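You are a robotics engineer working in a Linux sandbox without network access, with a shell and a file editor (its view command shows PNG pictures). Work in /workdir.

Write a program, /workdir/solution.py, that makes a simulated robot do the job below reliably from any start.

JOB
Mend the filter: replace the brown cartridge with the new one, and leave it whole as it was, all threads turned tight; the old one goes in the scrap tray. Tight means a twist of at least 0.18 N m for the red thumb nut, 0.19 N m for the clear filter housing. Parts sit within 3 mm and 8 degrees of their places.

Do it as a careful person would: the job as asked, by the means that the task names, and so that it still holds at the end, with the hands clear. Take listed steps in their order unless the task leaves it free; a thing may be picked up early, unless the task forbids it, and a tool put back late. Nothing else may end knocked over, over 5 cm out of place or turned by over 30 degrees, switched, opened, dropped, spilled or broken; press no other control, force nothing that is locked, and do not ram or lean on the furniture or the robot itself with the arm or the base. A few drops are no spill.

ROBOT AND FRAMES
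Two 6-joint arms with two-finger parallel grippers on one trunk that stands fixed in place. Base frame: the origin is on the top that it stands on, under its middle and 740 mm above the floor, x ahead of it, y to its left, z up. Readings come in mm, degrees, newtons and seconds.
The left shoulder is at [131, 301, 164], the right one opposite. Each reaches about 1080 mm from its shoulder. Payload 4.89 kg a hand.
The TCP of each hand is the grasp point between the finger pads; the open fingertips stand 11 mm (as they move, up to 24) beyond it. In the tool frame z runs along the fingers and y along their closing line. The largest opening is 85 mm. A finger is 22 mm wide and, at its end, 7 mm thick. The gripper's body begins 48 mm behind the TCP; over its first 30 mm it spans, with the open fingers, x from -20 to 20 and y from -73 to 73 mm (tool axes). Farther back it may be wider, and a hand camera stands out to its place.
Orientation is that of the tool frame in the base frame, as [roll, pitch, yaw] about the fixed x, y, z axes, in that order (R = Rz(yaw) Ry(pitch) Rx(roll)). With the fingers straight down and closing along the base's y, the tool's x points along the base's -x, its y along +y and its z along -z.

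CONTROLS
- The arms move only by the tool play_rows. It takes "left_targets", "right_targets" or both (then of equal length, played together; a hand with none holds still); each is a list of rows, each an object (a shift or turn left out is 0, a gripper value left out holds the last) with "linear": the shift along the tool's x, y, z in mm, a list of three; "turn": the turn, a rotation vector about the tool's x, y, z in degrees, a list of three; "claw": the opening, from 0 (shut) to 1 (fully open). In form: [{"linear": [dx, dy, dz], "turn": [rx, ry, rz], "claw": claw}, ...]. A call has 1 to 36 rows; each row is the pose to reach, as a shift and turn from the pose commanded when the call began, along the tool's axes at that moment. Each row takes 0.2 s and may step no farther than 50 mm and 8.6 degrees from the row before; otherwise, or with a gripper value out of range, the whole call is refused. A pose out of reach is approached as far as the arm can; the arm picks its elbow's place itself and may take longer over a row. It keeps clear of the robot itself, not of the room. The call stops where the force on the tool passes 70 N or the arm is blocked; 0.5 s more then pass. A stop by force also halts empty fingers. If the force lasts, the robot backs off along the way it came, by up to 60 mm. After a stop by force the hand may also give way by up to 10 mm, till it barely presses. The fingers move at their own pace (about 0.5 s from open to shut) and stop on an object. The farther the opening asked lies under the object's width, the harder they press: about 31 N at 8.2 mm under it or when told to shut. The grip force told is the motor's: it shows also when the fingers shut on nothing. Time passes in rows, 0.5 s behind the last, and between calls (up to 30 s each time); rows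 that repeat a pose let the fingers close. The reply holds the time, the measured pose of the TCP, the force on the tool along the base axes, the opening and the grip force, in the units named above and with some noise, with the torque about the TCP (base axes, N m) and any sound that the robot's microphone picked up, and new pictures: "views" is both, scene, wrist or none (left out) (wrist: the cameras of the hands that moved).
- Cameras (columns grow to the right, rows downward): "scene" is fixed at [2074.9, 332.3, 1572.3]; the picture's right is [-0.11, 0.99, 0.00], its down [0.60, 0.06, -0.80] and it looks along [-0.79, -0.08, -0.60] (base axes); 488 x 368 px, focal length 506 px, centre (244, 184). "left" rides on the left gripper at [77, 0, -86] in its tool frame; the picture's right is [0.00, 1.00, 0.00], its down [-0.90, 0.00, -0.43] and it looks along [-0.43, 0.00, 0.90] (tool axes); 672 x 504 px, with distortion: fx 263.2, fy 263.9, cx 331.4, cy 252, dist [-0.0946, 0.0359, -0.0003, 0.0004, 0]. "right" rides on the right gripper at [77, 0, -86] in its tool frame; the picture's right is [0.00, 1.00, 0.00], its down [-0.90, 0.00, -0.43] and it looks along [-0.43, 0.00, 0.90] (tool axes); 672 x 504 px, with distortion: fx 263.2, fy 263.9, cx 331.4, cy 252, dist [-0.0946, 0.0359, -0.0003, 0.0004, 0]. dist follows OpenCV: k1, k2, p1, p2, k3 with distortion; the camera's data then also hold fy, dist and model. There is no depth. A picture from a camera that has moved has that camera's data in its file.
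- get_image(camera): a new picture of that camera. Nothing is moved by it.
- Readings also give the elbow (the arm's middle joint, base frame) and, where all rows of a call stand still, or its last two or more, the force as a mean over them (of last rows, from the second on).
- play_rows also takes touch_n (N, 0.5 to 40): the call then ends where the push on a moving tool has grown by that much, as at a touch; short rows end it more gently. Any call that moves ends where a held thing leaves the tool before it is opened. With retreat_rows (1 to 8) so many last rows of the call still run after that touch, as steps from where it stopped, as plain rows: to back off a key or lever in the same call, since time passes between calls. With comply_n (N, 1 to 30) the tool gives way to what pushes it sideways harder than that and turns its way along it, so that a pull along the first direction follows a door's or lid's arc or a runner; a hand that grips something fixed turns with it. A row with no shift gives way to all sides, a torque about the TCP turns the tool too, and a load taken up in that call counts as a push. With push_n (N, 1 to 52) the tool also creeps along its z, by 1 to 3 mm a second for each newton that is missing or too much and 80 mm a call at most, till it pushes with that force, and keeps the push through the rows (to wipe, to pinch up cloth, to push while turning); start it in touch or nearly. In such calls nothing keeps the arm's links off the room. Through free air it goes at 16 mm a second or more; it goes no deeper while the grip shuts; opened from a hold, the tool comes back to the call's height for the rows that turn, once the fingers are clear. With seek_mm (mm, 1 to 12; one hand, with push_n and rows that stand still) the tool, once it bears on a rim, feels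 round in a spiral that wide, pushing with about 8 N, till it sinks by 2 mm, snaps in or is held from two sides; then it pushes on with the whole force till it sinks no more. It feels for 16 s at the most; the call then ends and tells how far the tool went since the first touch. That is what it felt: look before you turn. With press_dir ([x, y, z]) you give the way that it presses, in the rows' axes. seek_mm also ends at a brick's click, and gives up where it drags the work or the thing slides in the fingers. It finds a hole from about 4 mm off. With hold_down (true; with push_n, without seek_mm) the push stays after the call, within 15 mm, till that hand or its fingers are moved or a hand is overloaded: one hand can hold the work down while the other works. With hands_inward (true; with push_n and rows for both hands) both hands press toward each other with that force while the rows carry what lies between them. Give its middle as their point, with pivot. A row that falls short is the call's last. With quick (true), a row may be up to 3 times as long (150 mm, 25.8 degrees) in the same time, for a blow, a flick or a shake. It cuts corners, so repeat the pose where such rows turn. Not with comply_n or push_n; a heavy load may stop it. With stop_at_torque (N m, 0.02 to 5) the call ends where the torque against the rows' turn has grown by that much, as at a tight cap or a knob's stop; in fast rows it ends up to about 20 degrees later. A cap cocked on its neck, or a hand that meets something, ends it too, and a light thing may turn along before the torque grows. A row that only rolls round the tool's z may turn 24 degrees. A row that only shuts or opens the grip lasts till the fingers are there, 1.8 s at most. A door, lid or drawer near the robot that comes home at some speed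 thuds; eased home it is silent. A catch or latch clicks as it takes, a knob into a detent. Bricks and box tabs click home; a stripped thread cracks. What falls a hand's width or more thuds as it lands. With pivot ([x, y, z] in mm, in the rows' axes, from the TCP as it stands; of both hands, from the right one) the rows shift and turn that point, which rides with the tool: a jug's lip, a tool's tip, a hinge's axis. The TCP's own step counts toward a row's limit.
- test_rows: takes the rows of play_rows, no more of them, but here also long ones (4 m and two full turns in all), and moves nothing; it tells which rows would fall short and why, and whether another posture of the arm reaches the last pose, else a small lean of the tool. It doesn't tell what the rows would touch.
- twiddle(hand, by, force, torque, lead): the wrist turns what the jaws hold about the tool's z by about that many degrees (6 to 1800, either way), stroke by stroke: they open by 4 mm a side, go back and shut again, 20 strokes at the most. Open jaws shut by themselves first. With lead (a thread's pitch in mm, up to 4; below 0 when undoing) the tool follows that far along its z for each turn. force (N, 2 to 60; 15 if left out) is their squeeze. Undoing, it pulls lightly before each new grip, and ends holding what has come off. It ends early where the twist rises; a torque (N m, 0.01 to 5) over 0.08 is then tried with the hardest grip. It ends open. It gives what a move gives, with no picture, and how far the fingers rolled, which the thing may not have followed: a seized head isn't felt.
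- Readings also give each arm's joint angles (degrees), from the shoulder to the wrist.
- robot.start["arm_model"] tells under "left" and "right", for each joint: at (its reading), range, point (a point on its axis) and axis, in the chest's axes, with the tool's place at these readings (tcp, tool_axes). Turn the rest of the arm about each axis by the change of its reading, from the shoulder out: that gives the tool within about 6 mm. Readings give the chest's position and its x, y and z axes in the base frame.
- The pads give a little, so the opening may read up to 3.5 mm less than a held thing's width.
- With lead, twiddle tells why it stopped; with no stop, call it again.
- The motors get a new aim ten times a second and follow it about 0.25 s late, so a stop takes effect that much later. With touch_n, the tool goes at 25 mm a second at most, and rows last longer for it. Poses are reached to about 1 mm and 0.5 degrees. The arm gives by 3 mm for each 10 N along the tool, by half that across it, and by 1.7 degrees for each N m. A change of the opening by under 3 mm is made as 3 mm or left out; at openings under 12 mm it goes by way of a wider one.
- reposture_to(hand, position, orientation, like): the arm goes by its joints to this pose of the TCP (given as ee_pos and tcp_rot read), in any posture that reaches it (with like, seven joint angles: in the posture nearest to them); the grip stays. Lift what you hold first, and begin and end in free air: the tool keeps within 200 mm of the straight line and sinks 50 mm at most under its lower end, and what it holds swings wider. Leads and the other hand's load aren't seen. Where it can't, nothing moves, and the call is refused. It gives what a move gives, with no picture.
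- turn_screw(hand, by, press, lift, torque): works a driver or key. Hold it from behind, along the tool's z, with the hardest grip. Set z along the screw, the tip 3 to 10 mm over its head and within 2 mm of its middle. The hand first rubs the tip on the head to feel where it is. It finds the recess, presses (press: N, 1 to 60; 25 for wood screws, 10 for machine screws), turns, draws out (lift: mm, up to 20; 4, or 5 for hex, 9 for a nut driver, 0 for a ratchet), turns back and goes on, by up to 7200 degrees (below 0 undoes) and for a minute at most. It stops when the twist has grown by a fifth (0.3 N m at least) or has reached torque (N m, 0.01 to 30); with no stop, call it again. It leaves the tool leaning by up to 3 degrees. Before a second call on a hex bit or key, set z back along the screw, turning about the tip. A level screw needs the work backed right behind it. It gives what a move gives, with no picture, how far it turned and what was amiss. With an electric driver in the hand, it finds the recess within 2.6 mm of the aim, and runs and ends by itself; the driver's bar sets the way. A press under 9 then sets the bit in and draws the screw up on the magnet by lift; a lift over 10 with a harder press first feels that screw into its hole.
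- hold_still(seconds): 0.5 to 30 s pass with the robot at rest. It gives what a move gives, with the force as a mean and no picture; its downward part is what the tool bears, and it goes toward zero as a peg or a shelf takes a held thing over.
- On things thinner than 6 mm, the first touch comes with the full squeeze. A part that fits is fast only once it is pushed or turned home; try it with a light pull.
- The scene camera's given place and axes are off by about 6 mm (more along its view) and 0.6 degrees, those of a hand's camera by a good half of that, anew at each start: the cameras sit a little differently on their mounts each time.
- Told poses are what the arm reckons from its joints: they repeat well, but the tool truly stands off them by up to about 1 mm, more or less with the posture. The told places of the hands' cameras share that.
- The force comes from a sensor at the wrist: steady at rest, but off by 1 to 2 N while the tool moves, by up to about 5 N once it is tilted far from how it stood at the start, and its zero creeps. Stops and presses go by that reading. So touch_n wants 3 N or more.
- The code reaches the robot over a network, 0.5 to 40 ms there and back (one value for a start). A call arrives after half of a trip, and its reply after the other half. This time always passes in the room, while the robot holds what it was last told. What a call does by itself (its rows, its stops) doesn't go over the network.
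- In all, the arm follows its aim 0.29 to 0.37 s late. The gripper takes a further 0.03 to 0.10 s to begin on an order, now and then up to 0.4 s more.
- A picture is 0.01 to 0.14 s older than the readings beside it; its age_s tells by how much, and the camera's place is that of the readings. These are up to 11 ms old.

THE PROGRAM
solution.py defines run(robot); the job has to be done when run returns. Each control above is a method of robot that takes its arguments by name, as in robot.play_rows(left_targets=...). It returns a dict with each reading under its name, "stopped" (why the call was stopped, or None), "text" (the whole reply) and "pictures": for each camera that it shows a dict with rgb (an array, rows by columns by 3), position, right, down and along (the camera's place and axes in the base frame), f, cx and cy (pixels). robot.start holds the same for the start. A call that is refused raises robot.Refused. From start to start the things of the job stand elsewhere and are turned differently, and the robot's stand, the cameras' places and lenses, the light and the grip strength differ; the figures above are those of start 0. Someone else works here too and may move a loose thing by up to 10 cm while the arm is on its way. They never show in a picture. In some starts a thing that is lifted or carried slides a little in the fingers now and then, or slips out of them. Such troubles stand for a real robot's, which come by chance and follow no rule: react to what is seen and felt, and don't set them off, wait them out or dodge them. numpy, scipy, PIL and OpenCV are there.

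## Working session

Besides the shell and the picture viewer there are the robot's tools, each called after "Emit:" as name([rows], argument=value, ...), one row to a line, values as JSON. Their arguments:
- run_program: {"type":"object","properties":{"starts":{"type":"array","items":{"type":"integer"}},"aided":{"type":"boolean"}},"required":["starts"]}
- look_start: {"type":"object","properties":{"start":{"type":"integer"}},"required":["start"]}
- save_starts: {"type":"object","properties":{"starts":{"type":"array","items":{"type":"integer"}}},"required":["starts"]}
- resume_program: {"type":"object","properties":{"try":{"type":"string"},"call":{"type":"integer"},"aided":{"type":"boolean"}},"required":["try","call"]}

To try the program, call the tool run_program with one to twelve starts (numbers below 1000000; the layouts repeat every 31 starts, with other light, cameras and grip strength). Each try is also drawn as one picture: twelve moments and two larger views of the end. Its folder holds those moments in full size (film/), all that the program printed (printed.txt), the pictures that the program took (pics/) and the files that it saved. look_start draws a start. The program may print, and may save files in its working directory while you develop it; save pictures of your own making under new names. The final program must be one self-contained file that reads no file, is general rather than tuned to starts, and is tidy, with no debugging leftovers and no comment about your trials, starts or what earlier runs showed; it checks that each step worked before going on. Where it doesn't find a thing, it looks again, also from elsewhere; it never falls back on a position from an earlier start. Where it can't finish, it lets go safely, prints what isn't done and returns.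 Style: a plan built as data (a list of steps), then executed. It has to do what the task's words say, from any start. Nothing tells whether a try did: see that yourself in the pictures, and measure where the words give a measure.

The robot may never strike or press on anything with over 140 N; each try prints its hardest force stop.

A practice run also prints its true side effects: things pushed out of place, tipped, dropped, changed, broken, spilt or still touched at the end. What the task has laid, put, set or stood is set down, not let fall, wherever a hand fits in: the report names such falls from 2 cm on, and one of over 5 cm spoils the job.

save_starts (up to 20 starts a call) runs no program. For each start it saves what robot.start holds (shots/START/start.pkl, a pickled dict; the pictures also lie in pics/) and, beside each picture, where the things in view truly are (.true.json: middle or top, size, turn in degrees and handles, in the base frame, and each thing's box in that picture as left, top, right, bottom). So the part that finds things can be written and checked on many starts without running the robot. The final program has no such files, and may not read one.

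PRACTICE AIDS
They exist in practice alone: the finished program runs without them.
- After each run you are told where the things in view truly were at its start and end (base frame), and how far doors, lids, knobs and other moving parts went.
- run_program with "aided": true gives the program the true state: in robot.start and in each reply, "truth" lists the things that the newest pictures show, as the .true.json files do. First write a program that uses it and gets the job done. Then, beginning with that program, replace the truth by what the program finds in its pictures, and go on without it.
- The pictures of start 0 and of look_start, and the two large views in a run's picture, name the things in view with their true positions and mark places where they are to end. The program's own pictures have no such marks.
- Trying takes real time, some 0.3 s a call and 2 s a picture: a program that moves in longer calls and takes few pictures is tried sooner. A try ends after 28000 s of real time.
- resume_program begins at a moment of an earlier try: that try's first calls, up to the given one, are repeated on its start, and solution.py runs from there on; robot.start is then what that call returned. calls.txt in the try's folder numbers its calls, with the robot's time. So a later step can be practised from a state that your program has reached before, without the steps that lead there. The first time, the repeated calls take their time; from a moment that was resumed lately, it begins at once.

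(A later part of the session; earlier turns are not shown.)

```bash
cd /workdir; cat src/e_scene.py
```

```text
# --------------------------------------------------------------------------- the table, and where there is room

YAWS = np.arange(0.0, 360.0, 10.0)
AMPLE, SCANT = 30.0, 6.0             # room that is enough, and the least that a move through free air may have


class Scene:
    """What is known of the things on the table."""

    def __init__(self):
        self.leaflet = self.axis = self.turn = self.tray = None
        self.place = {}              # of each part that is not in the hand: the middle of its underside

    def on_rod(self, foot):
        return apart(foot, self.axis) < 12

    def in_tray(self, foot):
        return bool(self.tray) and block(self.tray[0], flat_axes(self.tray[1]), TRAY)(at(foot, 0)) < 0

    def level(self, foot):
        """The height of what a part would stand on there."""
        if block(self.axis, flat_axes(self.turn), PLATE)(at(foot, 0)) < 0:
            return PLATE[2]
        return TRAY_FLOOR if self.in_tray(foot) else 0.0

    # ----- keeping track

    def spy(self, view, part, middle, span):
        """Look for a loose part round `middle` and note its place; tell whether it was seen."""
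        taken = [self.axis] + [foot for other, foot in self.place.items() if other is not part]
        for level in (0, PLATE[2]):
            for foot, score in candidates([view], part, middle, span, level, self.leaflet, 1.0 if span < 150 else 1.4):
                if score > 0.3 and abs(self.level(foot) - level) < 10 and all(apart(foot, t) > 30 for t in taken):
                    foot, agree = measure(view, part, at(foot, self.level(foot)), (5, 5, 0))
                    if agree > 0.35:
                        self.place[part] = foot
                        return True
        return False

    def rise_on_rod(self, view, part):
        """How far over its seat the part is seen on the rod, or None."""
        foot, agree = measure_roughly(view, part, at(self.axis, part.seat + part.thread / 2))
        if agree < 0.3 or apart(foot, self.axis) > 5 or colour_fit(view, part, foot) < 0.5:
            return None
        if part.thread:
            foot, _ = measure(view, part, at(self.axis, foot[2]), (0, 0, 4))
        return foot[2] - part.seat

    def spy_tray(self, view, middle, span):
        tray = find_tray([view], middle, span, self.leaflet)
        self.tray = tray or self.tray
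        return bool(tray)

    # ----- room

    def solids(self, but=None, stack=True):
        """All that is in the way, but for what stands right at the place `but`, with or without the filter's parts."""
        solids = TRUNK + (self.leaflet.solids() if self.leaflet else [])
        other = lambda foot: but is None or apart(foot, but) > 12
        if self.turn is not None:
            axes = flat_axes(self.turn)
            foot, mouth = (self.axis + axes @ at(p, TAP[2] / 2) for p in TAP[:2])
            lean = math.degrees(math.atan2(mouth[1] - foot[1], mouth[0] - foot[0]))
            solids += [block((foot + mouth) / 2, flat_axes(lean), [apart(foot, mouth) / 2 + 7, 7, TAP[2] / 2])]
            if other(self.axis):
                solids += [block(self.axis, axes, PLATE), block(self.axis, axes, [PLATE[0] + 18, 12, 6]),
                           post(self.axis + axes @ INLET, 22, 0, 22), post(self.axis, 7, 0, ROD_TOP)]
        if self.tray:
            middle, axes = self.tray[0], flat_axes(self.tray[1])
            for s in (-1, 1):
                solids += [block(middle + s * (TRAY[0] - 2) * axes[:, 0], axes, [2, TRAY[1], TRAY[2]]),
                           block(middle + s * (TRAY[1] - 2) * axes[:, 1], axes, [TRAY[0], 2, TRAY[2]])]
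        return solids + [standing(part, foot) for part, foot in self.place.items()
                         if other(foot) and (stack or not self.on_rod(foot))]

    def hover(self, part, foot):
        """The place over `foot` to which the part is lifted before it is carried off."""
        return at(foot, ROD_TOP + 20 if self.on_rod(foot) else self.level(foot) + part.lift)

    def rooms(self, linkage, solids, part, foot):
        """For each of YAWS, the room that the hand has on its way down to a part at `foot`."""
        feet = np.linspace(foot, self.hover(part, foot), 5)
        poses = np.array([pose(f, yaw, part.tilt, part.held) for yaw in YAWS for f in feet])
        return linkage.room(poses, solids, hand_balls(part.opening)).reshape(len(YAWS), -1).min(1)

    def grip_for(self, linkage, solids, part, foot):
        """The part with its usual grip or, if it is hemmed in, with the grip that has most room."""
        room = lambda grip: self.rooms(linkage, solids, grip, foot).max()
        return part if self.on_rod(foot) or room(part) > SCANT else max([part, *part.odd_grips()], key=room)

    def stroke(self, linkage, others):
        """The yaws (low, high) between which the hand can roll over the filter, and its room there."""
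        solids = self.solids(self.axis) + others
        rooms = np.minimum(*(self.rooms(linkage, solids, p, at(self.axis, p.seat)) for p in (HOUSING, NUT)))
        for count in (18, 15, 12, 9, 6):
            least = np.min([np.roll(rooms, -k) for k in range(count + 1)], 0)
            beside = np.minimum(np.roll(least, 2), np.roll(least, -2))
            first = np.argmax(np.minimum(least, 60) + 0.2 * beside.clip(0, 60))
            if least[first] > min(0.7 * AMPLE, rooms.max() - 3):
                break
        return YAWS[first], YAWS[first] + 10 * count, least[first]

    def duties(self, linkage, others):
        """Yield the grip, the place and the rooms for all that the hand may still have to reach."""
        places = [(part, at(self.axis, part.seat)) for part in (NEW, SPACER)]
        places += [(part, foot) for part, foot in self.place.items() if not self.on_rod(foot) and part is not OLD]
        for part, foot in places + ([(OLD, at(self.tray[0], TRAY_FLOOR))] if self.tray else []):
            solids = self.solids(foot, False) + others
            grip = self.grip_for(linkage, solids, part, foot)
            yield grip, foot, self.rooms(linkage, solids, grip, foot)

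    def spot(self, linkage, others, part, shunned):
        """A bare place near the filter for the part to wait, which leaves room for all the other work."""
        duties, solids = list(self.duties(linkage, others)), self.solids() + others
        grid = level_grid(self.axis, 280, 20, 0).reshape(-1, 3)
        far, free = np.hypot(*(grid - self.axis)[:, :2].T), bareness(solids, grid) - part.radius
        usable = (far < 270) & (far > (165 if part is HOUSING else 100)) & (free > 25)
        best = (-np.inf, None)
        for i in sorted(np.flatnonzero(usable), key=lambda i: far[i] - 2 * min(free[i], 60)):
            if self.in_tray(grid[i]) or any(apart(grid[i], p) < 50 for p in shunned):
                continue
            score = min(roomiest(self.rooms(linkage, solids, part, grid[i])), AMPLE)
            for grip, foot, rooms in duties:
                if score > best[0] and apart(foot, grid[i]) < 300:
                    after = roomiest(np.minimum(rooms, self.rooms(linkage, [standing(part, grid[i])], grip, foot)))
                    score = min(score, after if after < roomiest(rooms) - 1 else AMPLE)
            best = max(best, (score, grid[i]), key=lambda b: b[0])
            if score >= AMPLE:
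                break
        if best[0] < SCANT:
            raise Trouble(f"there is no room to set the {part.name} down")
        return best[1]


def standing(part, foot):
    return post(foot, part.radius + 1, foot[2], foot[2] + part.height)


def bareness(solids, feet):
    """How far the nearest solid is from places on the table."""
    return np.min([solid(feet + z * UP) for solid in solids for z in (4, 30, 100)], 0)


def roomiest(rooms):
    """The best room that holds for three neighbouring yaws."""
    return np.min([np.roll(rooms, k) for k in (-1, 0, 1)], 0).max()


def way_out(linkage, start, solids, balls):
    """Poses, the given one first, that lead step by step up out of a tight place."""
    steps = np.array(list(itertools.product((0, -3, 3), (0, -3, 3), (0, 4), (0, -3, 3), (0, -2, 2))), float)
    way = [start]
    for _ in range(40):
        rooms = linkage.room(way[-1] + steps, solids, balls)
        best = np.argmax(rooms + 2 * steps[:, 2] * (rooms > SCANT - 2) - 0.01 * np.abs(steps).sum(1))
        if rooms[0] > 2 * SCANT or best == 0:
            break
        way.append(way[-1] + steps[best])
    return way


def route(linkage, start, goal, solids, balls):
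    """The corners of a short way with room, or None. The goal's yaw may be changed by a full turn."""
    leave, arrive = (way_out(linkage, p, solids, balls) for p in (start, goal))
    start, goal = leave[-1], arrive[-1]
    turn, dice = wrap(goal[3] - start[3]), np.random.default_rng(0)
    plain, detours = [], []
    for end in (np.r_[goal[:3], start[3] + t, goal[4]] for t in (turn, turn - math.copysign(360, turn))):
        plain.append([end])
        for lift in (0, 50, 100, 170, 250):
            a, b = (raised(p, max(start[2], end[2]) + lift - p[2]) for p in (start, end))
            plain.append([a, b, end])
            for spread in (40, 110, 110) * 9:
                corner = a + dice.uniform(0, 1, 2)[[0, 0, 0, 1, 1]] * (b - a) + np.r_[dice.normal(0, spread, 2), 0, 0, 0]
                detours += [[a, corner, b, end], [a, corner, end], [corner, b, end]]
    ends = linkage.room(np.array([start, goal]), solids, balls)
    length = lambda way: np.linalg.norm(np.diff([start, *way], axis=0) * [1, 1, 1, 3, 3], axis=1).sum()
    most, best = SCANT, None
    for way in sorted(plain + detours, key=lambda way: length(way) + 150 * (not any(way is w for w in plain))):
        way = [b for a, b in zip([start] + way, way) if np.abs(b - a).max() > 1 or b is way[-1]]
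        poses = np.concatenate([between(a, b, 12, 8) for a, b in zip([start] + way, way)])
        if linkage.solve(poses)[0].all():
            rooms = linkage.room(poses, solids, balls)
            at_ends = np.minimum(*(room - 2 + np.linalg.norm(poses[:, :3] - p[:3], axis=1) / 25
                                   for p, room in zip((start, goal), ends)))
            least = rooms[rooms < at_ends].min(initial=AMPLE)
            if least > most:
                most, best = least, way
            if most >= 0.8 * AMPLE:
                break
    return best and leave[1:] + best + [p + best[-1] - goal for p in arrive[-2::-1]]


def arrange(scene, worker, idle):
    """How well the worker can do the job, and the way on which the idle arm then gets out of its road."""
    linkage, solids = idle.linkage, scene.solids() + worker.linkage.solids(worker.told)
    duties = list(scene.duties(worker.linkage, []))
    swing, best = linkage.swing(idle.told), (-np.inf, None)

    def folded(aim):
        yaw = idle.told[3] + wrap(swing + 180 - idle.told[3]) + aim - swing
        return pose(linkage.wrist_at(aim, 300, 850), yaw, 0, (0, 0, -linkage.tool))

    for outward in range(-30, 151, 30) if scene.leaflet else (-linkage.sense * swing,):
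        way = [folded(aim) for aim in np.linspace(swing, -linkage.sense * outward, 5)]
        own = linkage.room(np.r_[between(idle.told, way[0], 20, 8), way], solids, hand_balls(OPEN))
        if own.min() < min(AMPLE / 2, own[0] - 4):
            continue
        others = linkage.solids(way[-1])
        low, high, room = scene.stroke(worker.linkage, others)
        rooms = [room] + [np.minimum(r, scene.rooms(worker.linkage, others, p, foot)).max() for p, foot, r in duties]
        score = (high - low) / 30 - abs(outward - 70) / 50 - 40 * np.exp(-np.maximum(rooms, -60) / 15).sum()
        best = max(best, (score, way), key=lambda b: b[0])
    return best
```

```bash
cd /workdir; cat src/f_job.py src/g_plan.py
```

```text
# --------------------------------------------------------------------------- the work

class Job:
    def __init__(self, robot):
        self.arms = [Arm(robot, side) for side in ("left", "right")]
        self.arm = self.idle = None
        self.scene = Scene()
        self.views = []              # overviews of the table
        self.sightings = []          # close pictures of the screwed-on parts, for the camera's calibration
        self.part = None             # the part that is being dealt with
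        self.grip = self.held = None     # how it is taken, and the middle of its underside in the tool's frame
        self.loaded = False
        self.mishaps = []            # the hand's poses at which something went wrong in this step
        self.spots = []              # the places on the table that were tried in this step

    # ----- getting about

    def others(self):
        return self.idle.linkage.solids(self.idle.told)

    def foot(self):
        """Where the underside of the part in the fingers is, or would be."""
        return self.arm.tcp + self.arm.axes @ self.held

    def aim(self, foot):
        """The pose, turned as the hand is, that has the part in the fingers at `foot`."""
        return pose(foot, self.arm.told[3], self.grip.tilt, self.held)

    def go(self, goals, gap=None, least=SCANT):
        """Take the hand to the first of these poses that has room and can be reached; tell whether there was one."""
        arm, solids = self.arm, self.scene.solids() + self.others()
        balls = hand_balls(gap or arm.gap)
        if self.loaded:
            balls = np.r_[balls, load_balls(self.grip, self.held)]
        for goal in goals:
            way = arm.linkage.room(goal[None], solids, balls)[0] > least and route(arm.linkage, arm.told, goal, solids, balls)
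            if way:
                arm.follow(way, gap)
                return True
        return False

    def rooms(self, foot):
        """For each of YAWS, the room that the hand has on its way down to `foot`."""
        grip = replace(self.grip, lift=self.part.lift) if self.loaded else self.grip
        return self.scene.rooms(self.arm.linkage, self.scene.solids(foot) + self.others(), grip, foot)

    def go_over(self, foot):
        """Bring the hand over `foot`, turned so that it has room to go down."""
        linkage, rooms = self.arm.linkage, self.rooms(foot)
        hover = self.scene.hover(self.part if self.loaded else self.grip, foot)
        poses = np.array([pose(hover, yaw, self.grip.tilt, self.held) for yaw in YAWS])
        merit = np.min([rooms, np.roll(rooms, 1) + 8, np.roll(rooms, -1) + 8, np.full(len(YAWS), 1.3 * AMPLE)], 0)
        merit -= np.abs(linkage.solve(poses)[1] - linkage.solve(self.arm.told[None])[1]) / 40
        for mishap in self.mishaps:
            merit -= 15 * (apart(mishap, foot) < 40) * (np.abs(wrap(YAWS - mishap[3])) < 35)
        goals = [poses[i] for i in np.argsort(-merit) if rooms[i] > min(SCANT, max(rooms.max() - 2, -3))]
        if not self.go(goals[:5], None if self.loaded else self.grip.opening, -3):
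            raise Trouble(f"the hand has no free way with the {self.part.name}")

    def free_below(self, foot):
        """Tell whether the hand, turned as it is, still has about as much room to go down as it could have."""
        rooms = self.rooms(foot)
        return rooms[round(self.arm.told[3] / 10) % len(YAWS)] > min(SCANT, rooms.max()) - 4

    def rise(self):
        """Take the hand straight up till what is in the fingers is clear; tell whether nothing held it back."""
        top = self.scene.hover(self.grip, self.foot())[2]
        return any(self.arm.line(raised(self.arm.told, max(top - self.foot()[2], 0)), mm=12, touch_n=15)
                   for _ in range(2))

    # ----- getting to know the table

    def survey(self):
        """Look round from high up, the arms pointing as they do, till the things on the table are found."""
        scene, points = self.scene, []
        swings = [arm.linkage.swing(arm.told) for arm in self.arms]
        for turn, tilts in ((0, (5, 50)), (45, (25, 55)), (-45, (25, 55))):
            for (arm, other), swing in zip((self.arms, self.arms[::-1]), swings):
                for tilt in tilts:
                    wrists = [arm.linkage.wrist_at(swing, out, z) for out, z in ((480, 700), (430, 700), (400, 745))]
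                    yaw = 180 + turn + math.degrees(math.atan2(wrists[0][1], wrists[0][0] + 400))
                    poses = np.array([pose(w, yaw, tilt, (0, 0, -arm.linkage.tool)) for w in wrists])
                    way, solids = np.r_[between(arm.told, poses[0], 20, 8), poses], other.linkage.solids(other.told)
                    if arm.linkage.room(way, TRUNK + solids, hand_balls(OPEN)).min() > SCANT:
                        views = []
                        for p in poses:
                            arm.follow([p])
                            views.append(arm.look())
                        points += list(textured_points(views))
                        self.views += views[::2]
            scene.leaflet = find_leaflet(np.reshape(points, (-1, 3)))
            filters = self.views and candidates(self.views, HOUSING, (250, 0), 600, HOUSING.seat, scene.leaflet, 2.5)
            if filters and filters[0][1] > 0.6:
                self.set_axis(filters[0][0])
                if self.take_stock() and scene.leaflet:
                    return
        if scene.axis is None:
            raise Trouble("the filter is not to be seen")

    def set_axis(self, axis):
        scene = self.scene
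        mounted = [part for part, foot in scene.place.items() if scene.on_rod(foot)]
        scene.axis = at(axis, 0)
        for part in mounted or (HOUSING, NUT, DISC, CARBON, SPACER, OLD):
            scene.place[part] = at(axis, part.seat)

    def take_stock(self):
        """Find the base's turn, the tray and the new cartridge in the overviews; tell whether all are there."""
        scene = self.scene
        scene.turn = find_turn(self.views, scene.axis)
        scene.tray = find_tray(self.views, scene.axis, 500, scene.leaflet) or scene.tray
        found = [foot for foot, score in candidates(self.views, NEW, scene.axis, 400, 0, scene.leaflet, 1.6)
                 if score > 0.55 and apart(foot, scene.axis) > PLATE[1] + 15]
        if found:
            scene.place[NEW] = found[0]
        return bool(scene.tray and found)

    def choose_arm(self):
        """One arm does the work; the other one is put out of its way."""
        options = [(*arrange(self.scene, worker, idle), worker, idle) for worker, idle in (self.arms, self.arms[::-1])]
        _, way, self.arm, self.idle = max(options, key=lambda option: option[0])
        if way is None:
            raise Trouble("neither arm has room to work")
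        self.idle.follow(way)

    def measure_filter(self):
        """Look at the housing's cap from several sides: that gives both its axis and the camera's true place."""
        scene = self.scene
        low, high, _ = scene.stroke(self.arm.linkage, self.others())
        middle = (low + high) / 2
        self.sightings = []
        self.calibrate(HOUSING, ((high, 0, 330), (middle, 20, 370), (low, 0, 330), (low, 0, 235), (middle, 25, 250),
                                 (middle, 0, 235), (high, 0, 235)))
        self.views += [view for view, _ in self.sightings]
        self.take_stock()
        if NEW not in scene.place:
            self.search(NEW, scene.axis)
        if not scene.tray:
            self.search_tray(scene.axis)

    def measure_nut(self):
        """The nut on its rod, seen from close by, refines the calibration for things between the fingers."""
        low, high, _ = self.scene.stroke(self.arm.linkage, self.others())
        self.calibrate(NUT, ((high, 0, 200), (high, 0, 180), (low, 0, 180), (low, 0, 200)))

    def calibrate(self, part, outlooks):
        """Picture the part from poses (yaw, tilt, height) over the filter, and fit axis and camera to all sightings."""
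        sightings = list(self.sightings)
        for yaw, tilt, z in outlooks:
            if self.go([pose(at(self.scene.axis, z + 8 * len(self.mishaps)), yaw, tilt)], 70):
                sightings.append((self.arm.look(), part))
        if len(sightings) < 4:
            raise Trouble("the hand has no room to look at the filter")
        axis, mount, miss = calibrate(sightings, self.scene.axis)
        if miss > 0.7:
            raise Trouble("the pictures of the filter don't agree")
        self.arm.mount, self.sightings = mount, sightings
        self.set_axis(axis)

    # ----- keeping track

    def look(self):
        """Take a picture, and note from it how the load sits in the fingers and where the loose things near by are."""
        scene, view = self.scene, self.arm.look()
        if self.loaded:
            self.check_hold()
            foot, _ = measure_roughly(view, self.part, self.foot())
            self.held = (foot - view.tcp) @ view.tool
            view.hide_part(self.part, foot)
        if scene.tray and apart(scene.tray[0], view.tcp) < 220 and view.shows(scene.tray[0][None])[0]:
            scene.spy_tray(view, scene.tray[0], 120)
        for part, foot in list(scene.place.items()):
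            if part is not self.part and not scene.on_rod(foot) and apart(foot, view.tcp) < 200:
                scene.spy(view, part, foot, 115)
        return view

    def look_about(self, middle):
        """Yield pictures of the table round a place: first from right over it, then from farther out."""
        tilt, gap = (self.grip.tilt, None) if self.loaded else (15, OPEN)
        for out, z in ((0, 260), (160, 320), (320, 380)):
            for bearing in self.arm.told[3] + np.arange(0, 360, 72):
                point = at(middle + out * heading(bearing), z)
                if self.go([pose(point, bearing + turn, tilt) for turn in ((0, 90, -90, 180) if out else (0,))], gap):
                    yield self.look()

    def search(self, part, middle):
        scene = self.scene
        for view in self.look_about(middle):
            rise = scene.rise_on_rod(view, part) if part is self.part and apart(middle, scene.axis) < 50 else None
            if rise is not None:
                scene.place[part] = at(scene.axis, part.seat + np.clip(rise, 0, part.thread))
            if rise is not None or scene.spy(view, part, view.tcp, 260):
                return
        raise Trouble(f"the {part.name} is not to be seen")

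    def search_tray(self, middle):
        if not any(self.scene.spy_tray(view, view.tcp, 300) for view in self.look_about(middle)):
            raise Trouble("the scrap tray is not to be seen")

    # ----- taking

    def move(self, part, put):
        """Take a part with its usual grip and put it somewhere. One that is held otherwise is first set aside."""
        self.part = part
        for _ in range(3):
            if self.loaded:
                self.aside()
            self.take()
            if self.grip is part:
                return put(self)
        raise Trouble(f"the {part.name} can't be taken the right way")

    def take(self):
        part, scene = self.part, self.scene
        if part.thread and scene.on_rod(scene.place[part]):
            self.unscrew()
        else:
            self.reach_down(self.approach())
            self.close()
        foot, self.loaded = scene.place.pop(part), True
        if not self.rise():
            self.arm.descend(self.aim(foot), ROD_TOP, 6)
            self.let_go(foot)
            raise Trouble(f"the {part.name} is stuck")
        self.check_hold()

    def approach(self):
        """Go over the part and see where exactly it stands. After a mishap it has just been seen from elsewhere."""
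        part, scene = self.part, self.scene
        for _ in range(4):
            foot = scene.place[part]
            self.grip = scene.grip_for(self.arm.linkage, scene.solids(foot) + self.others(), part, foot)
            self.held = self.grip.held
            self.go_over(foot)
            if scene.on_rod(foot):
                return foot
            if not scene.spy(self.look(), part, foot, 115) and not self.mishaps:
                raise Trouble(f"the {part.name} is not where it was")
            if apart(scene.place[part], foot) < 10 and self.free_below(scene.place[part]):
                return scene.place[part]
        raise Trouble(f"the {part.name} doesn't stay in its place")

    def reach_down(self, foot):
        if not self.arm.descend(self.aim(foot), min(self.part.height, 40) + 12, 6):
            raise Trouble(f"the fingers met something on their way to the {self.part.name}")

    def close(self):
        self.arm.fingers(0)
        if not self.holds():
            raise Trouble(f"the fingers did not close on the {self.part.name}")

    def holds(self):
        return abs(self.arm.gap - self.part.width) < 3.5

    def check_hold(self):
        if not self.holds():
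            raise Trouble(f"the {self.part.name} slipped out of the fingers")

    # ----- putting

    def let_go(self, foot):
        self.arm.fingers(self.grip.opening)
        self.scene.place[self.part], self.loaded = foot, False

    def lower(self, foot, careful, force):
        """Lower the load toward `foot` till it bears on something; tell how far short of `foot` that is."""
        self.arm.descend(self.aim(foot - 7 * UP), careful + 7, force)
        self.check_hold()
        if abs(self.foot()[2] - foot[2]) > 2:
            self.look()
        return self.foot()[2] - foot[2]

    def set_down(self, foot):
        if abs(self.lower(foot, 45, 4)) > 5:
            raise Trouble(f"the {self.part.name} did not come to stand")
        self.let_go(at(self.foot(), foot[2]))
        self.rise()
        if not self.scene.spy(self.look(), self.part, foot, 115):
            self.search(self.part, foot)

    def aside(self):
        scene, part = self.scene, self.part
        foot = scene.spot(self.arm.linkage, self.others(), part, self.spots)
        self.spots.append(foot)
        self.go_over(foot)
        self.look()
        if bareness(scene.solids(), foot) < part.radius + 8 or not self.free_below(foot):
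            raise Trouble(f"the place for the {part.name} is no longer free")
        self.set_down(foot)

    def into_tray(self):
        scene = self.scene
        for _ in range(4):
            foot = at(scene.tray[0], TRAY_FLOOR)
            self.go_over(foot)
            if not scene.spy_tray(self.look(), foot, 130):
                self.search_tray(foot)
            elif apart(scene.tray[0], foot) < 12 and self.free_below(foot):
                self.set_down(foot)
                if scene.in_tray(scene.place[self.part]):
                    return
                break
        raise Trouble(f"the {self.part.name} did not get into the tray")

    def onto_rod(self):
        part, scene = self.part, self.scene
        rest = at(scene.axis, part.seat + part.thread)
        self.go_over(rest)
        self.look()
        short = self.lower(rest, ROD_TOP + 8 - rest[2], 6)
        for _ in range(3):
            if short < 2.5:
                break
            self.arm.play(np.array([self.arm.told] * 3), push_n=8, seek_mm=3, press_dir=(-UP @ self.arm.axes).tolist())
            short = self.lower(at(self.foot(), rest[2]), ROD_TOP, 6)
        if abs(short) > 3.5:
            raise Trouble(f"the {part.name} does not go onto the rod")
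        self.let_go(at(rest, part.seat))
        if part.thread:
            self.screw_on()
        rise = scene.rise_on_rod(self.arm.look(), part)
        if rise is None or abs(rise) > 3:
            raise Trouble(f"the {part.name} does not sit in its place")
        self.rise()

    # ----- threads

    def on_thread(self, rise, yaw):
        """The pose that grips the part when it is `rise` over its seat."""
        return pose(at(self.scene.axis, self.part.seat + rise), yaw, 0, self.part.held)

    def rolling(self):
        """The yaws (low, high) for strokes over the filter, as the hand is turned now."""
        linkage = self.arm.linkage
        low, high, _ = self.scene.stroke(linkage, self.others())
        for turn in 360 * (round((self.arm.told[3] - (low + high) / 2) / 360) + np.array([0, -1, 1])):
            goal = np.r_[self.arm.told[:3], (low + high) / 2 + turn, 0]
            if linkage.solve(between(self.arm.told, goal, 20, 8))[0].all():
                return low + turn, high + turn
        raise Trouble("the wrist can't turn over the filter")

    def unscrew(self):
        """Turn the part off its thread stroke by stroke, and end holding it."""
        arm, part, foot = self.arm, self.part, self.scene.place[self.part]
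        self.grip, self.held = part, part.held
        first = foot[2] - part.seat
        low, _, _ = self.scene.stroke(arm.linkage, self.others())
        if not self.go([self.on_thread(first + 35, low)], part.opening, 0):
            raise Trouble(f"the hand has no free way to the {part.name}")
        low, high = self.rolling()
        lead = part.pitch * (high - low) / 360
        self.reach_down(foot)
        for turned in np.arange(first, 2.5 * part.thread, lead):
            rise = min(turned, part.thread)
            arm.line(self.on_thread(rise, low), deg=20)
            self.close()
            arm.line(self.on_thread(rise + lead + 0.5, high), deg=12)
            if turned + lead > part.thread - 1 and self.comes_free():
                return
            arm.fingers(part.width + 14)
        raise Trouble(f"the {part.name} does not come off its thread")

    def comes_free(self):
        """Pull lightly: a part that is still on its thread holds the hand down."""
        arm, before = self.arm, self.arm.tcp[2]
        arm.play(np.array([raised(arm.told, 3)] * 3))
        return arm.tcp[2] - before > 1.5 and arm.line(raised(arm.told, 8), mm=2, touch_n=6)

    def screw_on(self):
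        """Turn the part, which rests on its thread between the open fingers, till it is tight."""
        arm, part = self.arm, self.part
        low, high = self.rolling()
        lead, rise = part.pitch * (high - low) / 360, part.thread
        for _ in range(math.ceil(1.5 * part.thread / lead) + 2):
            arm.line(self.on_thread(max(rise, 0), high), deg=20)
            self.close()
            before = arm.tcp[2]
            arm.line(self.on_thread(max(rise, 0) - lead - 0.7, low), deg=12 if rise > lead + 1 or part is NUT else 6,
                     stop_at_torque=0.1)
            rise, stiff = rise - before + arm.tcp[2], arm.stopped
            arm.fingers(part.width + 14)
            if stiff and rise < part.thread / 2:
                return self.tighten(low, high)
        raise Trouble(f"the {part.name} does not take its thread")

    def tighten(self, low, high):
        """Turn on in small steps till the wrist feels well over the twist that is asked for."""
        arm, part, most = self.arm, self.part, 0.0
        for _ in range(4):
            arm.line(self.on_thread(0, high), deg=20)
            arm.rest()
            zero = arm.twist
            self.close()
            while arm.told[3] > low and most < part.tight + 0.11:
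                arm.play(np.array([arm.told - [0, 0, 0, 3 if part is HOUSING else 5, 0]] * 2))
                most = max(most, arm.twist - zero)
            arm.fingers(part.width + 14)
            if most > part.tight + 0.06:
                return
        raise Trouble(f"the {part.name} does not get tight")

    # ----- mishaps, and the end

    def get_clear(self):
        """Note a part that is gone from the fingers, open them unless they carry one, and take the hand up."""
        if self.loaded and not self.holds():
            self.let_go(at(self.foot(), self.scene.level(self.foot())))
        elif not self.loaded:
            self.arm.fingers(max(self.grip.opening, self.arm.gap + 8))
        self.rise()

    def recover(self):
        """After a mishap, get clear and find out where the part is."""
        self.mishaps.append((self.arm or self.arms[0]).told.copy())
        if self.part and self.grip:
            self.get_clear()
            if not self.loaded:
                self.search(self.part, self.scene.place[self.part])

    def perform(self, step, arguments):
        """Carry out one step of the plan; after a mishap, sort things out and try again."""
        self.part, self.grip, self.mishaps, self.spots = None, None, [], []
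        for attempt in range(ATTEMPTS):
            try:
                if attempt:
                    self.recover()
                return step(self, *arguments)
            except Trouble as trouble:
                print(f"Trouble: {trouble}.")
        raise Trouble(f"it did not work in {ATTEMPTS} attempts")

    def withdraw(self):
        self.go([raised(self.arm.told, up) for up in (120, 80, 40)], OPEN)

    def lay_down(self):
        """Lower the load onto whatever is under it, and let go."""
        self.arm.descend(self.aim(at(self.foot(), -7)), 400, 4)
        self.let_go(self.foot())

    def give_up(self, failures):
        """Set down what the hand carries, and take the hand away."""
        if self.grip:
            with suppress(*failures):
                self.get_clear()
            for action in (self.aside, self.lay_down):
                with suppress(*failures):
                    if self.loaded:
                        action()
            with suppress(*failures):
                self.withdraw()
# --------------------------------------------------------------------------- the plan

ATTEMPTS = 6
PLAN = [
    ("look round", Job.survey),
    ("choose the working arm", Job.choose_arm),
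    ("measure the filter", Job.measure_filter),
    ("unscrew the housing and set it aside", Job.move, HOUSING, Job.aside),
    ("measure the nut", Job.measure_nut),
    ("unscrew the nut and set it aside", Job.move, NUT, Job.aside),
    ("set the disc aside", Job.move, DISC, Job.aside),
    ("set the carbon block aside", Job.move, CARBON, Job.aside),
    ("set the spacer aside", Job.move, SPACER, Job.aside),
    ("put the brown cartridge in the scrap tray", Job.move, OLD, Job.into_tray),
    ("put the new cartridge on", Job.move, NEW, Job.onto_rod),
    ("put the spacer back", Job.move, SPACER, Job.onto_rod),
    ("put the carbon block back", Job.move, CARBON, Job.onto_rod),
    ("put the disc back", Job.move, DISC, Job.onto_rod),
    ("screw the nut on tight", Job.move, NUT, Job.onto_rod),
    ("screw the housing on tight", Job.move, HOUSING, Job.onto_rod),
    ("take the hand away", Job.withdraw),
]


def run(robot):
    job, failures = Job(robot), (Trouble, robot.Refused)
    for number, (name, step, *arguments) in enumerate(PLAN):
        try:
            job.perform(step, arguments)
        except failures as trouble:
            print(f"Stopped: {trouble}.")
            job.give_up(failures)
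            print("Not done:", "; ".join(entry[0] for entry in PLAN[number:]) + ".")
            return
        print("Done:", name)
```

```bash
cd /workdir; cat dev/rec.py dev/stub.py dev/m.sh dev/build.py; ls dev runs | head -120; du -sh runs; df -h . | tail -1
```

```text
"""dev: record every picture with tool pose and truth; trace the job's calls"""
import pickle, sol, numpy as np, functools, time
N=[0]; TAG=['']; JOB=[None]; TRUE={}; HANDLED=set()
np.set_printoptions(precision=1,suppress=True,linewidth=200)
NAMES={'clear housing':'clear filter housing','red thumb nut':'red thumb nut','teal disc':'teal pressure disc','carbon block':'black carbon block','blue spacer':'blue spacer ring','brown cartridge':'brown cartridge','new cartridge':'new cartridge'}
def short(x):
    if isinstance(x,sol.Part): return x.name.split()[-1] if 'cartr' not in x.name else x.name.split()[0]
    if isinstance(x,np.ndarray): return str(x) if x.size<8 else 'arr'
    if isinstance(x,(float,np.floating)): return '%.2f'%x
    if isinstance(x,(list,tuple)): return '('+','.join(short(y) for y in x[:4])+')'
    if isinstance(x,sol.View): return 'v%d'%x.n
    if callable(x): return getattr(x,'__name__','f')
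    if isinstance(x,(sol.Job,sol.Arm,sol.Scene,sol.Linkage,sol.Leaflet)): return ''
    return str(x)
def true(part):
    t=TRUE.get(NAMES[part.name]); 
    return t and (t['centre'],t['tilt'],t['yaw'])
def install(rows=True):
    def look(self):
        rep=self.robot.get_image(camera=self.side); P=rep['pictures'][self.side]
        N[0]+=1; J=JOB[0]
        pickle.dump(dict(P,tcp=self.tcp,R=self.axes,gap=self.gap,side=self.side,mount=self.mount,eye=self.eye,told=self.told,truth=rep.get('truth'),load=J and J.loaded and J.part.name,held=J and J.held),open('v%03d%s.pkl'%(N[0],TAG[0]),'wb'))
        v=sol.View(P,self.tcp,self.axes,self.gap,self.eye,self.mount); v.n=N[0]; v.truth=rep.get('truth')
        for t in v.truth or []:
            o=TRUE.get(t['name']); key='centre' if 'centre' in t else 'top'
            if o and key in o and key in t and t['name'] not in HANDLED and np.linalg.norm(np.subtract(o[key],t[key]))>8: print('      moved',t['name'],o[key],'->',t[key],'tilt',t.get('tilt'),'v%d'%N[0])
            TRUE[t['name']]=t; HANDLED.discard(t['name']) if not (J and J.loaded and NAMES[J.part.name]==t['name']) else 0
        return v
    sol.Arm.look=look
    read=sol.Arm.read
    def rd(self,rep):
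        read(self,rep); self.t=rep.get('t'); self.sq=rep[self.side+'_grasp_force']
        i=rep['text'].lower().find('sound') if rep.get('text') else -1
        if i>=0 or 'heard' in (rep.get('text') or ''): print('      SOUND',self.t,rep['text'][max(i-20,0):i+120].replace('\n',' '))
    sol.Arm.read=rd
    play=sol.Arm.play
    def pl(self,poses,gap=None,**o):
        if JOB[0] and JOB[0].loaded: HANDLED.add(NAMES[JOB[0].part.name])
        try: r=play(self,poses,gap,**o)
        except sol.Trouble:
            print('        . t%.0f'%self.t,poses[-1],'at',self.tcp,'gap %.1f'%self.gap,'SLIP',self.stopped); raise
        if rows: print('        . t%.0f'%self.t,poses[-1],'at',self.tcp,'f',self.force,'tz %.2f gap %.1f sq %.0f'%(self.twist,self.gap,self.sq),*[f'{k[:5]}={v}' for k,v in o.items()],'' if r else 'STOP '+str(self.stopped)[:70])
        return r
    sol.Arm.play=pl
    init=sol.Job.__init__
    def ini(self,robot): init(self,robot); JOB[0]=self
    sol.Job.__init__=ini
    def wrap(owner,name,ind='  '):
        f=getattr(owner,name)
        @functools.wraps(f)
        def g(*a,**k):
            t0=time.process_time()
            try: r=f(*a,**k)
            except sol.Trouble as e: print(ind+name,'!!',e); raise
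            P=[x for x in a if isinstance(x,sol.Part)]
            print(ind+name,*[short(x) for x in a if short(x)],'->',short(r),'[%.0fs]'%(time.process_time()-t0) if time.process_time()-t0>3 else '',*(['TRUE',true(P[0])] if P and TRUE and owner is sol else []))
            return r
        setattr(owner,name,g)
    for n in ('calibrate','find_turn','arrange'): wrap(sol,n,'    ')
    wrap(sol.Scene,'spot','    '); wrap(sol.Job,'lower','    ')
    def tf(p):
        t=true(p); return t and (np.subtract(t[0],[0,0,p.height/2]),t[1])
    wrap(sol.Scene,'rise_on_rod','    ')
    for n in ('spy',):
        def mk(f,n):
            def g(self,view,part,*a):
                old=self.place.get(part); r=f(self,view,part,*a); t=tf(part); new=self.place.get(part)
                if part is JOB[0].part or (r and (old is None or sol.apart(old,new)>6)): print('    '+n,short(view),short(part),r,new,'TRUE',t)
                return r
            return g
        setattr(sol.Scene,n,mk(getattr(sol.Scene,n),n))
    st=sol.Scene.spy_tray
    def tr(self,view,*a):
        r=st(self,view,*a); t=TRUE.get('filter scrap'); print('    tray',short(view),r,self.tray,'TRUE',t and (t['top'],t['yaw'])); return r
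    sol.Scene.spy_tray=tr
    mr=sol.measure_roughly
    def m(view,part,foot):
        r=mr(view,part,foot); print('    rough',short(view),short(part),'shift',(r[0]-foot),'agree %.2f'%r[1],'foot',r[0],'TRUE',tf(part)); return r
    sol.measure_roughly=m
    gf=sol.Job.go_over
    def go(self,foot):
        r=self.rooms(foot); gf(self,foot); print('    over',foot,'tilt',self.grip.tilt,'yaw %.0f'%self.arm.told[3],'room %.0f of %.0f'%(r[round(self.arm.told[3]/10)%36],r.max()))
    sol.Job.go_over=go
def logged(robot,rows=True):
    """run with all the detail in log.txt; print only a short summary"""
    import sys, io, traceback
    out=sys.stdout; log=open('log.txt','w',buffering=1); sys.stdout=log
    try: install(rows); sol.run(robot)
    except Exception: traceback.print_exc(file=log)
    finally: sys.stdout=out; log.close()
    L=open('log.txt').read().splitlines()
    for l in [l for l in L if l.startswith(('Trouble','Stopped','Traceback')) or 'SLIP' in l or ' moved ' in l][:8]+L[-1:]: print(l.strip()[:130])
def load(f,mount=None):
    P=pickle.load(open(f,'rb')); v=sol.View(P,P['tcp'],P['R'],P['gap'],P.get('eye',np.array([77,0,-86.])),P['mount'] if mount is None else mount); v.truth=P['truth']; v.side=P['side']; v.name=f; v.P=P; return v
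import sys; sys.path[:0]=['/workdir','/workdir/dev']
import rec
def run(robot): rec.logged(robot)
#!/bin/bash
# usage: m.sh layout events...   (short summary of a mock run)
cd /workdir; OMP_NUM_THREADS=1 timeout 500 python3 dev/mock.py "$@" > /tmp/mock_$1.txt 2>&1; grep -E "^(Trouble|Stopped|END|MOCK|Traceback|[A-Za-z]*Error)" /tmp/mock_$1.txt | uniq -c | cut -c6-280
import glob
src='\n'.join(open(f).read().rstrip('\n')+'\n\n' for f in sorted(glob.glob('/workdir/src/*.py'))).rstrip('\n')+'\n'
open('/workdir/sol.py','w').write(src)
dev:
__pycache__
build.py
evrod.py
evspy.py
grid.py
lib.py
m.sh
m0.png
m1.png
m2.png
m3.png
mock.py
mont.py
oracle.py
ov.py
ovp.py
plansim.py
rec.py
stub.py
sum.py
top.py
vw.py
y.png
z.png
z2.png
z3.png

runs:
002_start1
004_start3
005_start3
006_start3
007_start3
008_start3
009_start3
010_start3
011_start3
012_start3
013_start3
014_start31
014_start35
014_start43
014_start55
014_start57
014_start59
015_start62
015_start63
015_start66
015_start67
015_start70
015_start73
015_start77
015_start80
015_start81
015_start86
015_start88
015_start90
016_start3
017_start0
017_start1
017_start11
017_start13
017_start19
017_start2
017_start24
017_start3
017_start4
017_start6
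017_start7
017_start9
018_start0
018_start1
018_start11
018_start13
018_start19
018_start2
018_start24
018_start3
018_start4
018_start7
019_start13
019_start3
020_start101
020_start102
020_start103
020_start105
020_start107
020_start108
020_start111
020_start113
020_start98
020_start99
2.2G	runs
/dev/vda        252G  3.8G   78G   5% /
```

```bash
cd /workdir; cat dev/mock.py; cat dev/ovp.py; cat dev/vw.py
```

```text
"""dev: a crude offline robot (kinematics, threads, ray-cast pictures) to catch logic errors. usage: mock.py layout [event ...]
events: move:NAME:dx,dy (when hand first comes near), drop:NAME:n:mode (on n-th carry; mode up/lie/flip), quiet"""
import sys,os; sys.path[:0]=['/workdir','/workdir/dev']
import numpy as np, cv2, math, time, sol
from sol import *
from plansim import layout
COL={'blue':(40,80,190),'red':(190,35,35),'teal':(30,150,140),'black':(45,45,48),'brown':(130,85,45),'white':(225,225,220)}
PARTS=(HOUSING,NUT,DISC,CARBON,SPACER,OLD,NEW)
class Refused(Exception): pass
class Mock:
    Refused=Refused
    def __init__(s,n,events=()):
        s.start,s.S=layout(n); s.start['stopped']=None; s.t=0; s.ev=[e.split(':') for e in events]; s.carries={}
        s.p={a:np.array(s.start[a+'_ee_pos'],float) for a in('left','right')}; s.m={a:v.copy() for a,v in s.p.items()}
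        s.R={a:Rotation.from_euler('xyz',s.start[a+'_tcp_rot'],degrees=True).as_matrix() for a in s.p}; s.gap={a:85. for a in s.p}
        s.L={a:Linkage(s.start,a) for a in s.p}; s.foot=dict(s.S.place); s.up={p:UP.copy() for p in PARTS}; s.rise={HOUSING:-.2,NUT:-.1}; s.held=None; s.tz=0; s.worst=(99,)
        P=s.start['pictures']['left']; s.cam={k:P[k] for k in('f','fy','cx','cy','dist')}; s.A=s.R['left'].T@np.stack([P[k] for k in('right','down','along')],1)
        u,v=np.meshgrid(np.arange(672.),np.arange(504.)); K=np.array([[P['f'],0,P['cx']],[0,P['fy'],P['cy']],[0,0,1]])
        f=cv2.undistortPointsIter(np.stack([u,v],-1).reshape(-1,1,2),K,P['dist'],None,None,(1,20,0)).reshape(-1,2); s.rays=np.c_[f,np.ones(len(f))].astype(np.float32)
        s.tex=np.random.default_rng(0).integers(60,240,(64,64)); s.npic=0
    def name(s,n): return globals()[n]
    def pose5(s,a):
        R=s.R[a]; return np.r_[s.m[a],math.degrees(math.atan2(R[0,1],-R[1,1])),math.degrees(math.atan2(R[2,0],-R[2,2]))]
    def reply(s,stopped=None):
        r={'stopped':stopped,'t':s.t,'text':''}
        for a in s.p: r.update({a+'_ee_pos':s.m[a].copy(),a+'_tcp_rot':Rotation.from_matrix(s.R[a]).as_euler('xyz',degrees=True),a+'_wrist_force':(s.m[a]-s.p[a])*3.3,a+'_ft_torque':[0,0,s.tz],a+'_finger_gap':s.gap[a],a+'_grasp_force':25*bool(s.held)})
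        return r
    def hold_still(s,seconds): s.t+=seconds; return s.reply()
    def floor(s,part):
        f=s.foot[part]+s.up[part]*part.height/2
        if apart(f,s.S.axis)<3 and s.up[part][2]>.99:
            return part.seat+part.thread if part.thread else max([38]+[s.foot[q][2]+q.height for q in PARTS if q is not part and not q.thread and apart(s.foot[q],s.S.axis)<3])
        if apart(f,s.S.axis)<30: return 150
        return 4 if block(s.S.tray[0],flat_axes(s.S.tray[1]),TRAY)(at(f,0))<0 else 0
    def low(s,part):
        u=s.up[part]; return min(s.foot[part][2],s.foot[part][2]+u[2]*part.height)-part.radius*math.hypot(u[0],u[1])
    def claw(s,a,want):
        if s.held and want>s.gap[a]:
            part=s.held[0]; s.held=None; s.tz=0
            if part not in s.rise:
                fall=s.low(part)-s.floor(part)
                if fall>3: print('MOCK fall',part.name,fall)
                s.foot[part]=s.foot[part]-fall*UP
                if abs(s.up[part][2])>.9: s.up[part]=UP*np.sign(s.up[part][2]); s.foot[part][2]=s.floor(part)+(part.height if s.up[part][2]<0 else 0)
                if apart(s.foot[part],s.S.axis)<3:
                    s.foot[part][:2]=s.S.axis[:2]
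                    if part.thread: s.rise[part]=part.thread
        if s.held: return
        if want<s.gap[a]:
            hits=[]
            for part in PARTS:
                h=np.linspace(0,part.height,30); q=(s.foot[part]+h[:,None]*s.up[part]-s.m[a])@s.R[a]
                ok=(abs(q[:,0])<11)&(abs(q[:,1])<12)&(q[:,2]<fingertip(part.width)-1)&(q[:,2]>-16)
                if ok.any() and (part is HOUSING or HOUSING not in s.rise or apart(s.foot[part],s.S.axis)>3): hits.append((part.width if part is not HOUSING or h[ok].min()>141 else 63,part,q[ok][0,1]))
            if hits and max(hits,key=lambda h:h[0])[0]>want:
                want,part,y=max(hits,key=lambda h:h[0])
                if apart(s.foot[part],s.S.axis)>3: s.foot[part]=s.foot[part]+-y*s.R[a][:,1]
                s.held=[part,(s.foot[part]-s.m[a])@s.R[a],s.up[part]@s.R[a],0]; s.carries[part]=s.carries.get(part,0)+1
        s.gap[a]=want
    def play_rows(s,left_targets=None,right_targets=None,touch_n=None,stop_at_torque=None,**o):
        a='left' if left_targets else 'right'; rows=left_targets or right_targets; p0,R0=s.p[a].copy(),s.R[a].copy(); s.t+=.5; tz0=s.tz; f0=s.m[a][2]-s.p[a][2]
        if len(rows)>36: raise Refused('rows')
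        last=(np.zeros(3),Rotation.identity())
        for r in rows:
            l,T=np.array(r['linear']),Rotation.from_rotvec(r['turn'],degrees=True); d=(last[1].inv()*T).as_rotvec(degrees=True)
            if np.linalg.norm(l-last[0])>50 or np.linalg.norm(d)>(24 if np.linalg.norm(d[:2])<.5 else 8.6): raise Refused('step %s %s'%(l-last[0],d))
            last=l,T
        for r in rows:
            s.t+=.2; old=s.pose5(a); keep=s.p[a],s.R[a],s.m[a]
            s.p[a]=p0+R0@r['linear']; s.m[a]=s.p[a].copy(); s.R[a]=R0@Rotation.from_rotvec(r['turn'],degrees=True).as_matrix(); now=s.pose5(a)
            if not s.L[a].solve(now[None])[0][0]: print('MOCK out of reach',now)
            if 'claw' in r: s.m[a]=keep[2]; s.claw(a,r['claw']*85); s.m[a]=s.p[a].copy()
            if s.held:
                part,off,up,_=s.held
                if part in s.rise:
                    s.rise[part]=max(s.rise[part]+wrap(now[3]-old[3])*part.pitch/360,-part.pitch/8); s.tz=max(0,-s.rise[part]*360/part.pitch*(.035 if part is HOUSING else .01))*(now[3]<=old[3])
                    if s.rise[part]>part.thread: del s.rise[part]
                    else: s.m[a][2]=part.seat+max(s.rise[part],0)-(s.R[a]@off)[2]
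                s.foot[part],s.up[part]=s.m[a]+s.R[a]@off,s.R[a]@up
                if part not in s.rise:
                    sink=max(0,s.floor(part)-s.low(part)); s.m[a][2]+=sink; s.foot[part][2]+=sink; s.held[3]+=np.linalg.norm(now[:3]-old[:3])
                    for e in s.ev:
                        if e[0]=='drop' and s.name(e[1]) is part and s.held[3]>float(e[2]) and apart(s.foot[part],s.S.axis)>float(e[4] if len(e)>4 else 110):
                            s.ev.remove(e); s.held=None; s.gap[a]=0; s.foot[part]=at(s.foot[part]+[15,-20,0],{'up':0,'lie':part.radius,'flip':part.height}[e[3]]); s.up[part]={'up':UP,'lie':heading(20),'flip':-UP}[e[3]]
                            dd=s.foot[part]-[15,-20,0]-s.S.axis
                            if math.hypot(*dd[:2])<4:
                                s.foot[part]=at(s.S.axis,0); s.up[part]=UP; s.foot[part][2]=s.floor(part)
                                if part.thread: s.rise[part]=part.thread
                            elif math.hypot(*dd[:2])<130: s.foot[part]=at(s.S.axis+130*unit(at(dd,0)),s.foot[part][2])
                            print('MOCK drop',part.name,s.foot[part]); return s.reply('stopped: the held thing left the tool')
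            for e in s.ev:
                if e[0]=='move' and apart(s.foot[s.name(e[1])],s.m[a])<60 and s.m[a][2]<250 and not s.held and apart(s.foot[s.name(e[1])],s.S.axis)>30:
                    s.ev.remove(e); s.foot[s.name(e[1])]=s.foot[s.name(e[1])]+np.r_[eval(e[2]),0]; print('MOCK move',e,s.foot[s.name(e[1])])
            so=TRUNK+s.S.leaflet.solids()+[bar(s.foot[q]+s.up[q]*min(q.radius,q.height/2),s.foot[q]+s.up[q]*max(q.height-q.radius,q.height/2+.1),min(q.radius,q.height/2)) for q in PARTS if not(s.held and s.held[0] is q) and apart(s.foot[q],s.m[a])>45]
            b='left' if a=='right' else 'right'; room=s.L[a].room(now[None],so+s.L[b].solids(s.pose5(b)),hand_balls(s.gap[a]))[0]; s.worst=min(s.worst,(round(room,1),round(s.t),tuple(now.round())))
            if touch_n and abs(s.m[a][2]-s.p[a][2]-f0)*3.3>touch_n: s.p[a]=s.m[a].copy(); return s.reply('stopped: touch')
            if stop_at_torque and s.tz-tz0>stop_at_torque: s.p[a]=s.m[a].copy(); return s.reply('stopped: torque')
        return s.reply()
    def get_image(s,camera):
        R=s.R[camera]; o=s.m[camera]+R@[77,0,-86]; A=R@s.A; d=s.rays@(A.T).astype(np.float32); T=np.full(len(d),1e5,np.float32); C=np.tile(np.float32([135,135,138]),(len(d),1))
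        def paint(t,ok,c,idx):
            ok=ok&(t>1)&(t<T[idx]); T[idx[ok]]=t[ok]; C[idx[ok]]=c if np.ndim(c)==1 else c[ok]
        def near(c,r):
            v=c-o; L=np.linalg.norm(v); return np.flatnonzero(d@v>np.linalg.norm(d,axis=1)*math.sqrt(max(L*L-r*r,0))*(L>r)-1e9*(L<=r))
        def cyl(f,u,r,z0,z1,c,bore=0):
            idx=near(f+u*(z0+z1)/2,math.hypot(r,(z1-z0)/2)+1); D=d[idx]; e=o-f; ez,dz=e@u,D@u; ep,dp=e-ez*u,D-dz[:,None]*u; c=np.float32(c)
            aa,b=(dp*dp).sum(1)+1e-12,dp@ep; disc=b*b-aa*(ep@ep-r*r); t=(-b-np.sqrt(np.maximum(disc,0)))/aa; z=ez+t*dz; paint(t,(disc>0)&(z>z0)&(z<z1),c*.7,idx)
            for zz in(z0,z1):
                t=(zz-ez)/np.where(abs(dz)<1e-6,1e-6,dz); q=np.linalg.norm(ep+t[:,None]*dp,axis=1); paint(t,q<r,np.where((q<bore)[:,None],c*.3,c),idx)
        def box(m,Ax,h,c,tex=False):
            idx=near(m,np.linalg.norm(h)+1); e,D=(o-m)@Ax,d[idx]@Ax; D=np.where(abs(D)<1e-6,1e-6,D); t1,t2=(-np.array(h)-e)/D,(np.array(h)-e)/D; lo=np.minimum(t1,t2); t=lo.max(1)
            c=np.float32(c)*np.float32([.75,.65,1])[lo.argmax(1)][:,None]
            if tex: q=((e+t[:,None]*D)[:,:2]//11).astype(int)%64; c=c*s.tex[q[:,0],q[:,1]][:,None]/255
            paint(t,t<np.maximum(t1,t2).min(1),c,idx)
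        S=s.S; Ax=flat_axes(S.turn); box(S.axis+13*UP,Ax,[77,53,13],(200,200,200)); box(S.axis+Ax@[-49,66,12],Ax,[11,13,11],COL['blue']); cyl(S.axis,UP,22,26,38,(190,190,190)); cyl(S.axis,UP,5,0,149.4,(160,160,160))
        box(np.array([-10,0,98.]),np.eye(3),[92,27,15],(30,30,60)); L=S.leaflet; box(L.front+L.slope[:,1]*L.length/2,L.slope,[210,L.length/2,1],(255,255,250),True)
        m,B=S.tray[0],flat_axes(S.tray[1]); box(m+2*UP,B,[75,60,2],(150,30,30))
        for k in(-1,1): box(m+k*73*B[:,0]+17*UP,B,[2,60,18],(150,30,30)); box(m+k*58*B[:,1]+17*UP,B,[75,2,18],(150,30,30))
        for p in PARTS:
            f,u,c=s.foot[p],s.up[p],COL[p.colour]
            if p is HOUSING: cyl(f,u,31.7,137,141,c); cyl(f,u,19.8,141,161,np.multiply(c,1.25)); cyl(f,u,30,0,137,(170,175,180))
            else: cyl(f,u,p.radius,0,p.height,c,p.bore)
        g=s.gap[camera]
        for k in(-1,1): box(s.m[camera]+R@[0,k*(g/2+4),fingertip(g)-40],R,[11,4,40],(60,60,60))
        img=cv2.GaussianBlur(C.reshape(504,672,3),(0,0),.7)+np.random.normal(0,1,(504,672,1)); s.npic+=1
        truth=[dict(name=rec.NAMES[p.name],centre=(s.foot[p]+s.up[p]*p.height/2).round().tolist(),tilt=round(math.degrees(math.acos(np.clip(s.up[p][2],-1,1)))),yaw=0) for p in PARTS]
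        return {'pictures':{camera:dict(s.cam,rgb=img.clip(0,255).astype(np.uint8),position=o,right=A[:,0],down=A[:,1],along=A[:,2])},'truth':truth}
import rec
if __name__=='__main__':
    os.makedirs('/tmp/mock',exist_ok=True); M=Mock(int(sys.argv[1]),[e for e in sys.argv[2:] if ':' in e]); os.chdir('/tmp/mock'); t0=time.time()
    if 'quiet' not in sys.argv: rec.install(rows='rows' in sys.argv)
    sol.run(M); print('END',sys.argv[1:],'t %.0f pics %d cpu %.0f'%(M.t,M.npic,time.time()-t0),'least room',[np.array(x).tolist() for x in M.worst],'rise',[round(float(v),2) for v in M.rise.values()],[(M.foot[p]-M.S.axis).round().astype(int).tolist() for p in PARTS])
"""overlay true outline of a part on pictures: ovp.py PART cols file..."""
import sys; sys.path[:0]=['/workdir','/workdir/dev']
import rec, sol
from sol import *
P=getattr(sol,sys.argv[1]); ims=[]
for f in sys.argv[3:]:
    v=rec.load(f); t=[t for t in v.truth if t['name']==rec.NAMES[P.name]][0]; foot=np.subtract(t['centre'],[0,0,P.height/2]); c=v.pixels(foot+P.face*.7*UP).astype(int); k=2
    im=cv2.resize(cv2.cvtColor(v.rgb,cv2.COLOR_RGB2BGR)[max(c[1]-100,0):c[1]+100,c[0]-100:c[0]+100],None,fx=k,fy=k,interpolation=cv2.INTER_CUBIC); im=cv2.resize(im,(400,400)); im=(255*(im/255.)**.7).astype(np.uint8)
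    for p in v.pixels(foot+outline(P,v.eye-foot)[0][::3]): cv2.circle(im,tuple(((p-c+100+.5)*k-.5).round().astype(int)),1,(0,255,0),-1)
    cv2.putText(im,f[-17:-4],(3,14),0,0.5,(0,255,255),1); ims.append(im)
n=int(sys.argv[2]); ims+=[ims[0]*0]*(-len(ims)%n)
cv2.imwrite('dev/z.png',np.vstack([np.hstack(ims[i:i+n]) for i in range(0,len(ims),n)]))
import sys, pickle, cv2, numpy as np
# usage: vw.py out cols scale [x0,y0,x1,y1] files...
out,cols,sc=sys.argv[1],int(sys.argv[2]),float(sys.argv[3]); fs=sys.argv[4:]; crop=None
if ',' in fs[0]: crop=[int(x) for x in fs[0].split(',')]; fs=fs[1:]
ims=[]
for f in fs:
    im=cv2.cvtColor(pickle.load(open(f,'rb'))['rgb'],cv2.COLOR_RGB2BGR) if f.endswith('pkl') else cv2.imread(f)
    if crop: im=im[crop[1]:crop[3],crop[0]:crop[2]]
    im=cv2.resize(im,None,fx=sc,fy=sc,interpolation=cv2.INTER_CUBIC if sc>1 else cv2.INTER_AREA)
    if ims and im.shape!=ims[0].shape: im=cv2.resize(im,ims[0].shape[1::-1])
    cv2.putText(im,f.split('/')[-1][:-4],(3,14),0,0.5,(0,255,255),1)
    ims.append(im)
while len(ims)%cols: ims.append(np.zeros_like(ims[0]))
cv2.imwrite(out,np.vstack([np.hstack(ims[i:i+cols]) for i in range(0,len(ims),cols)]))
```

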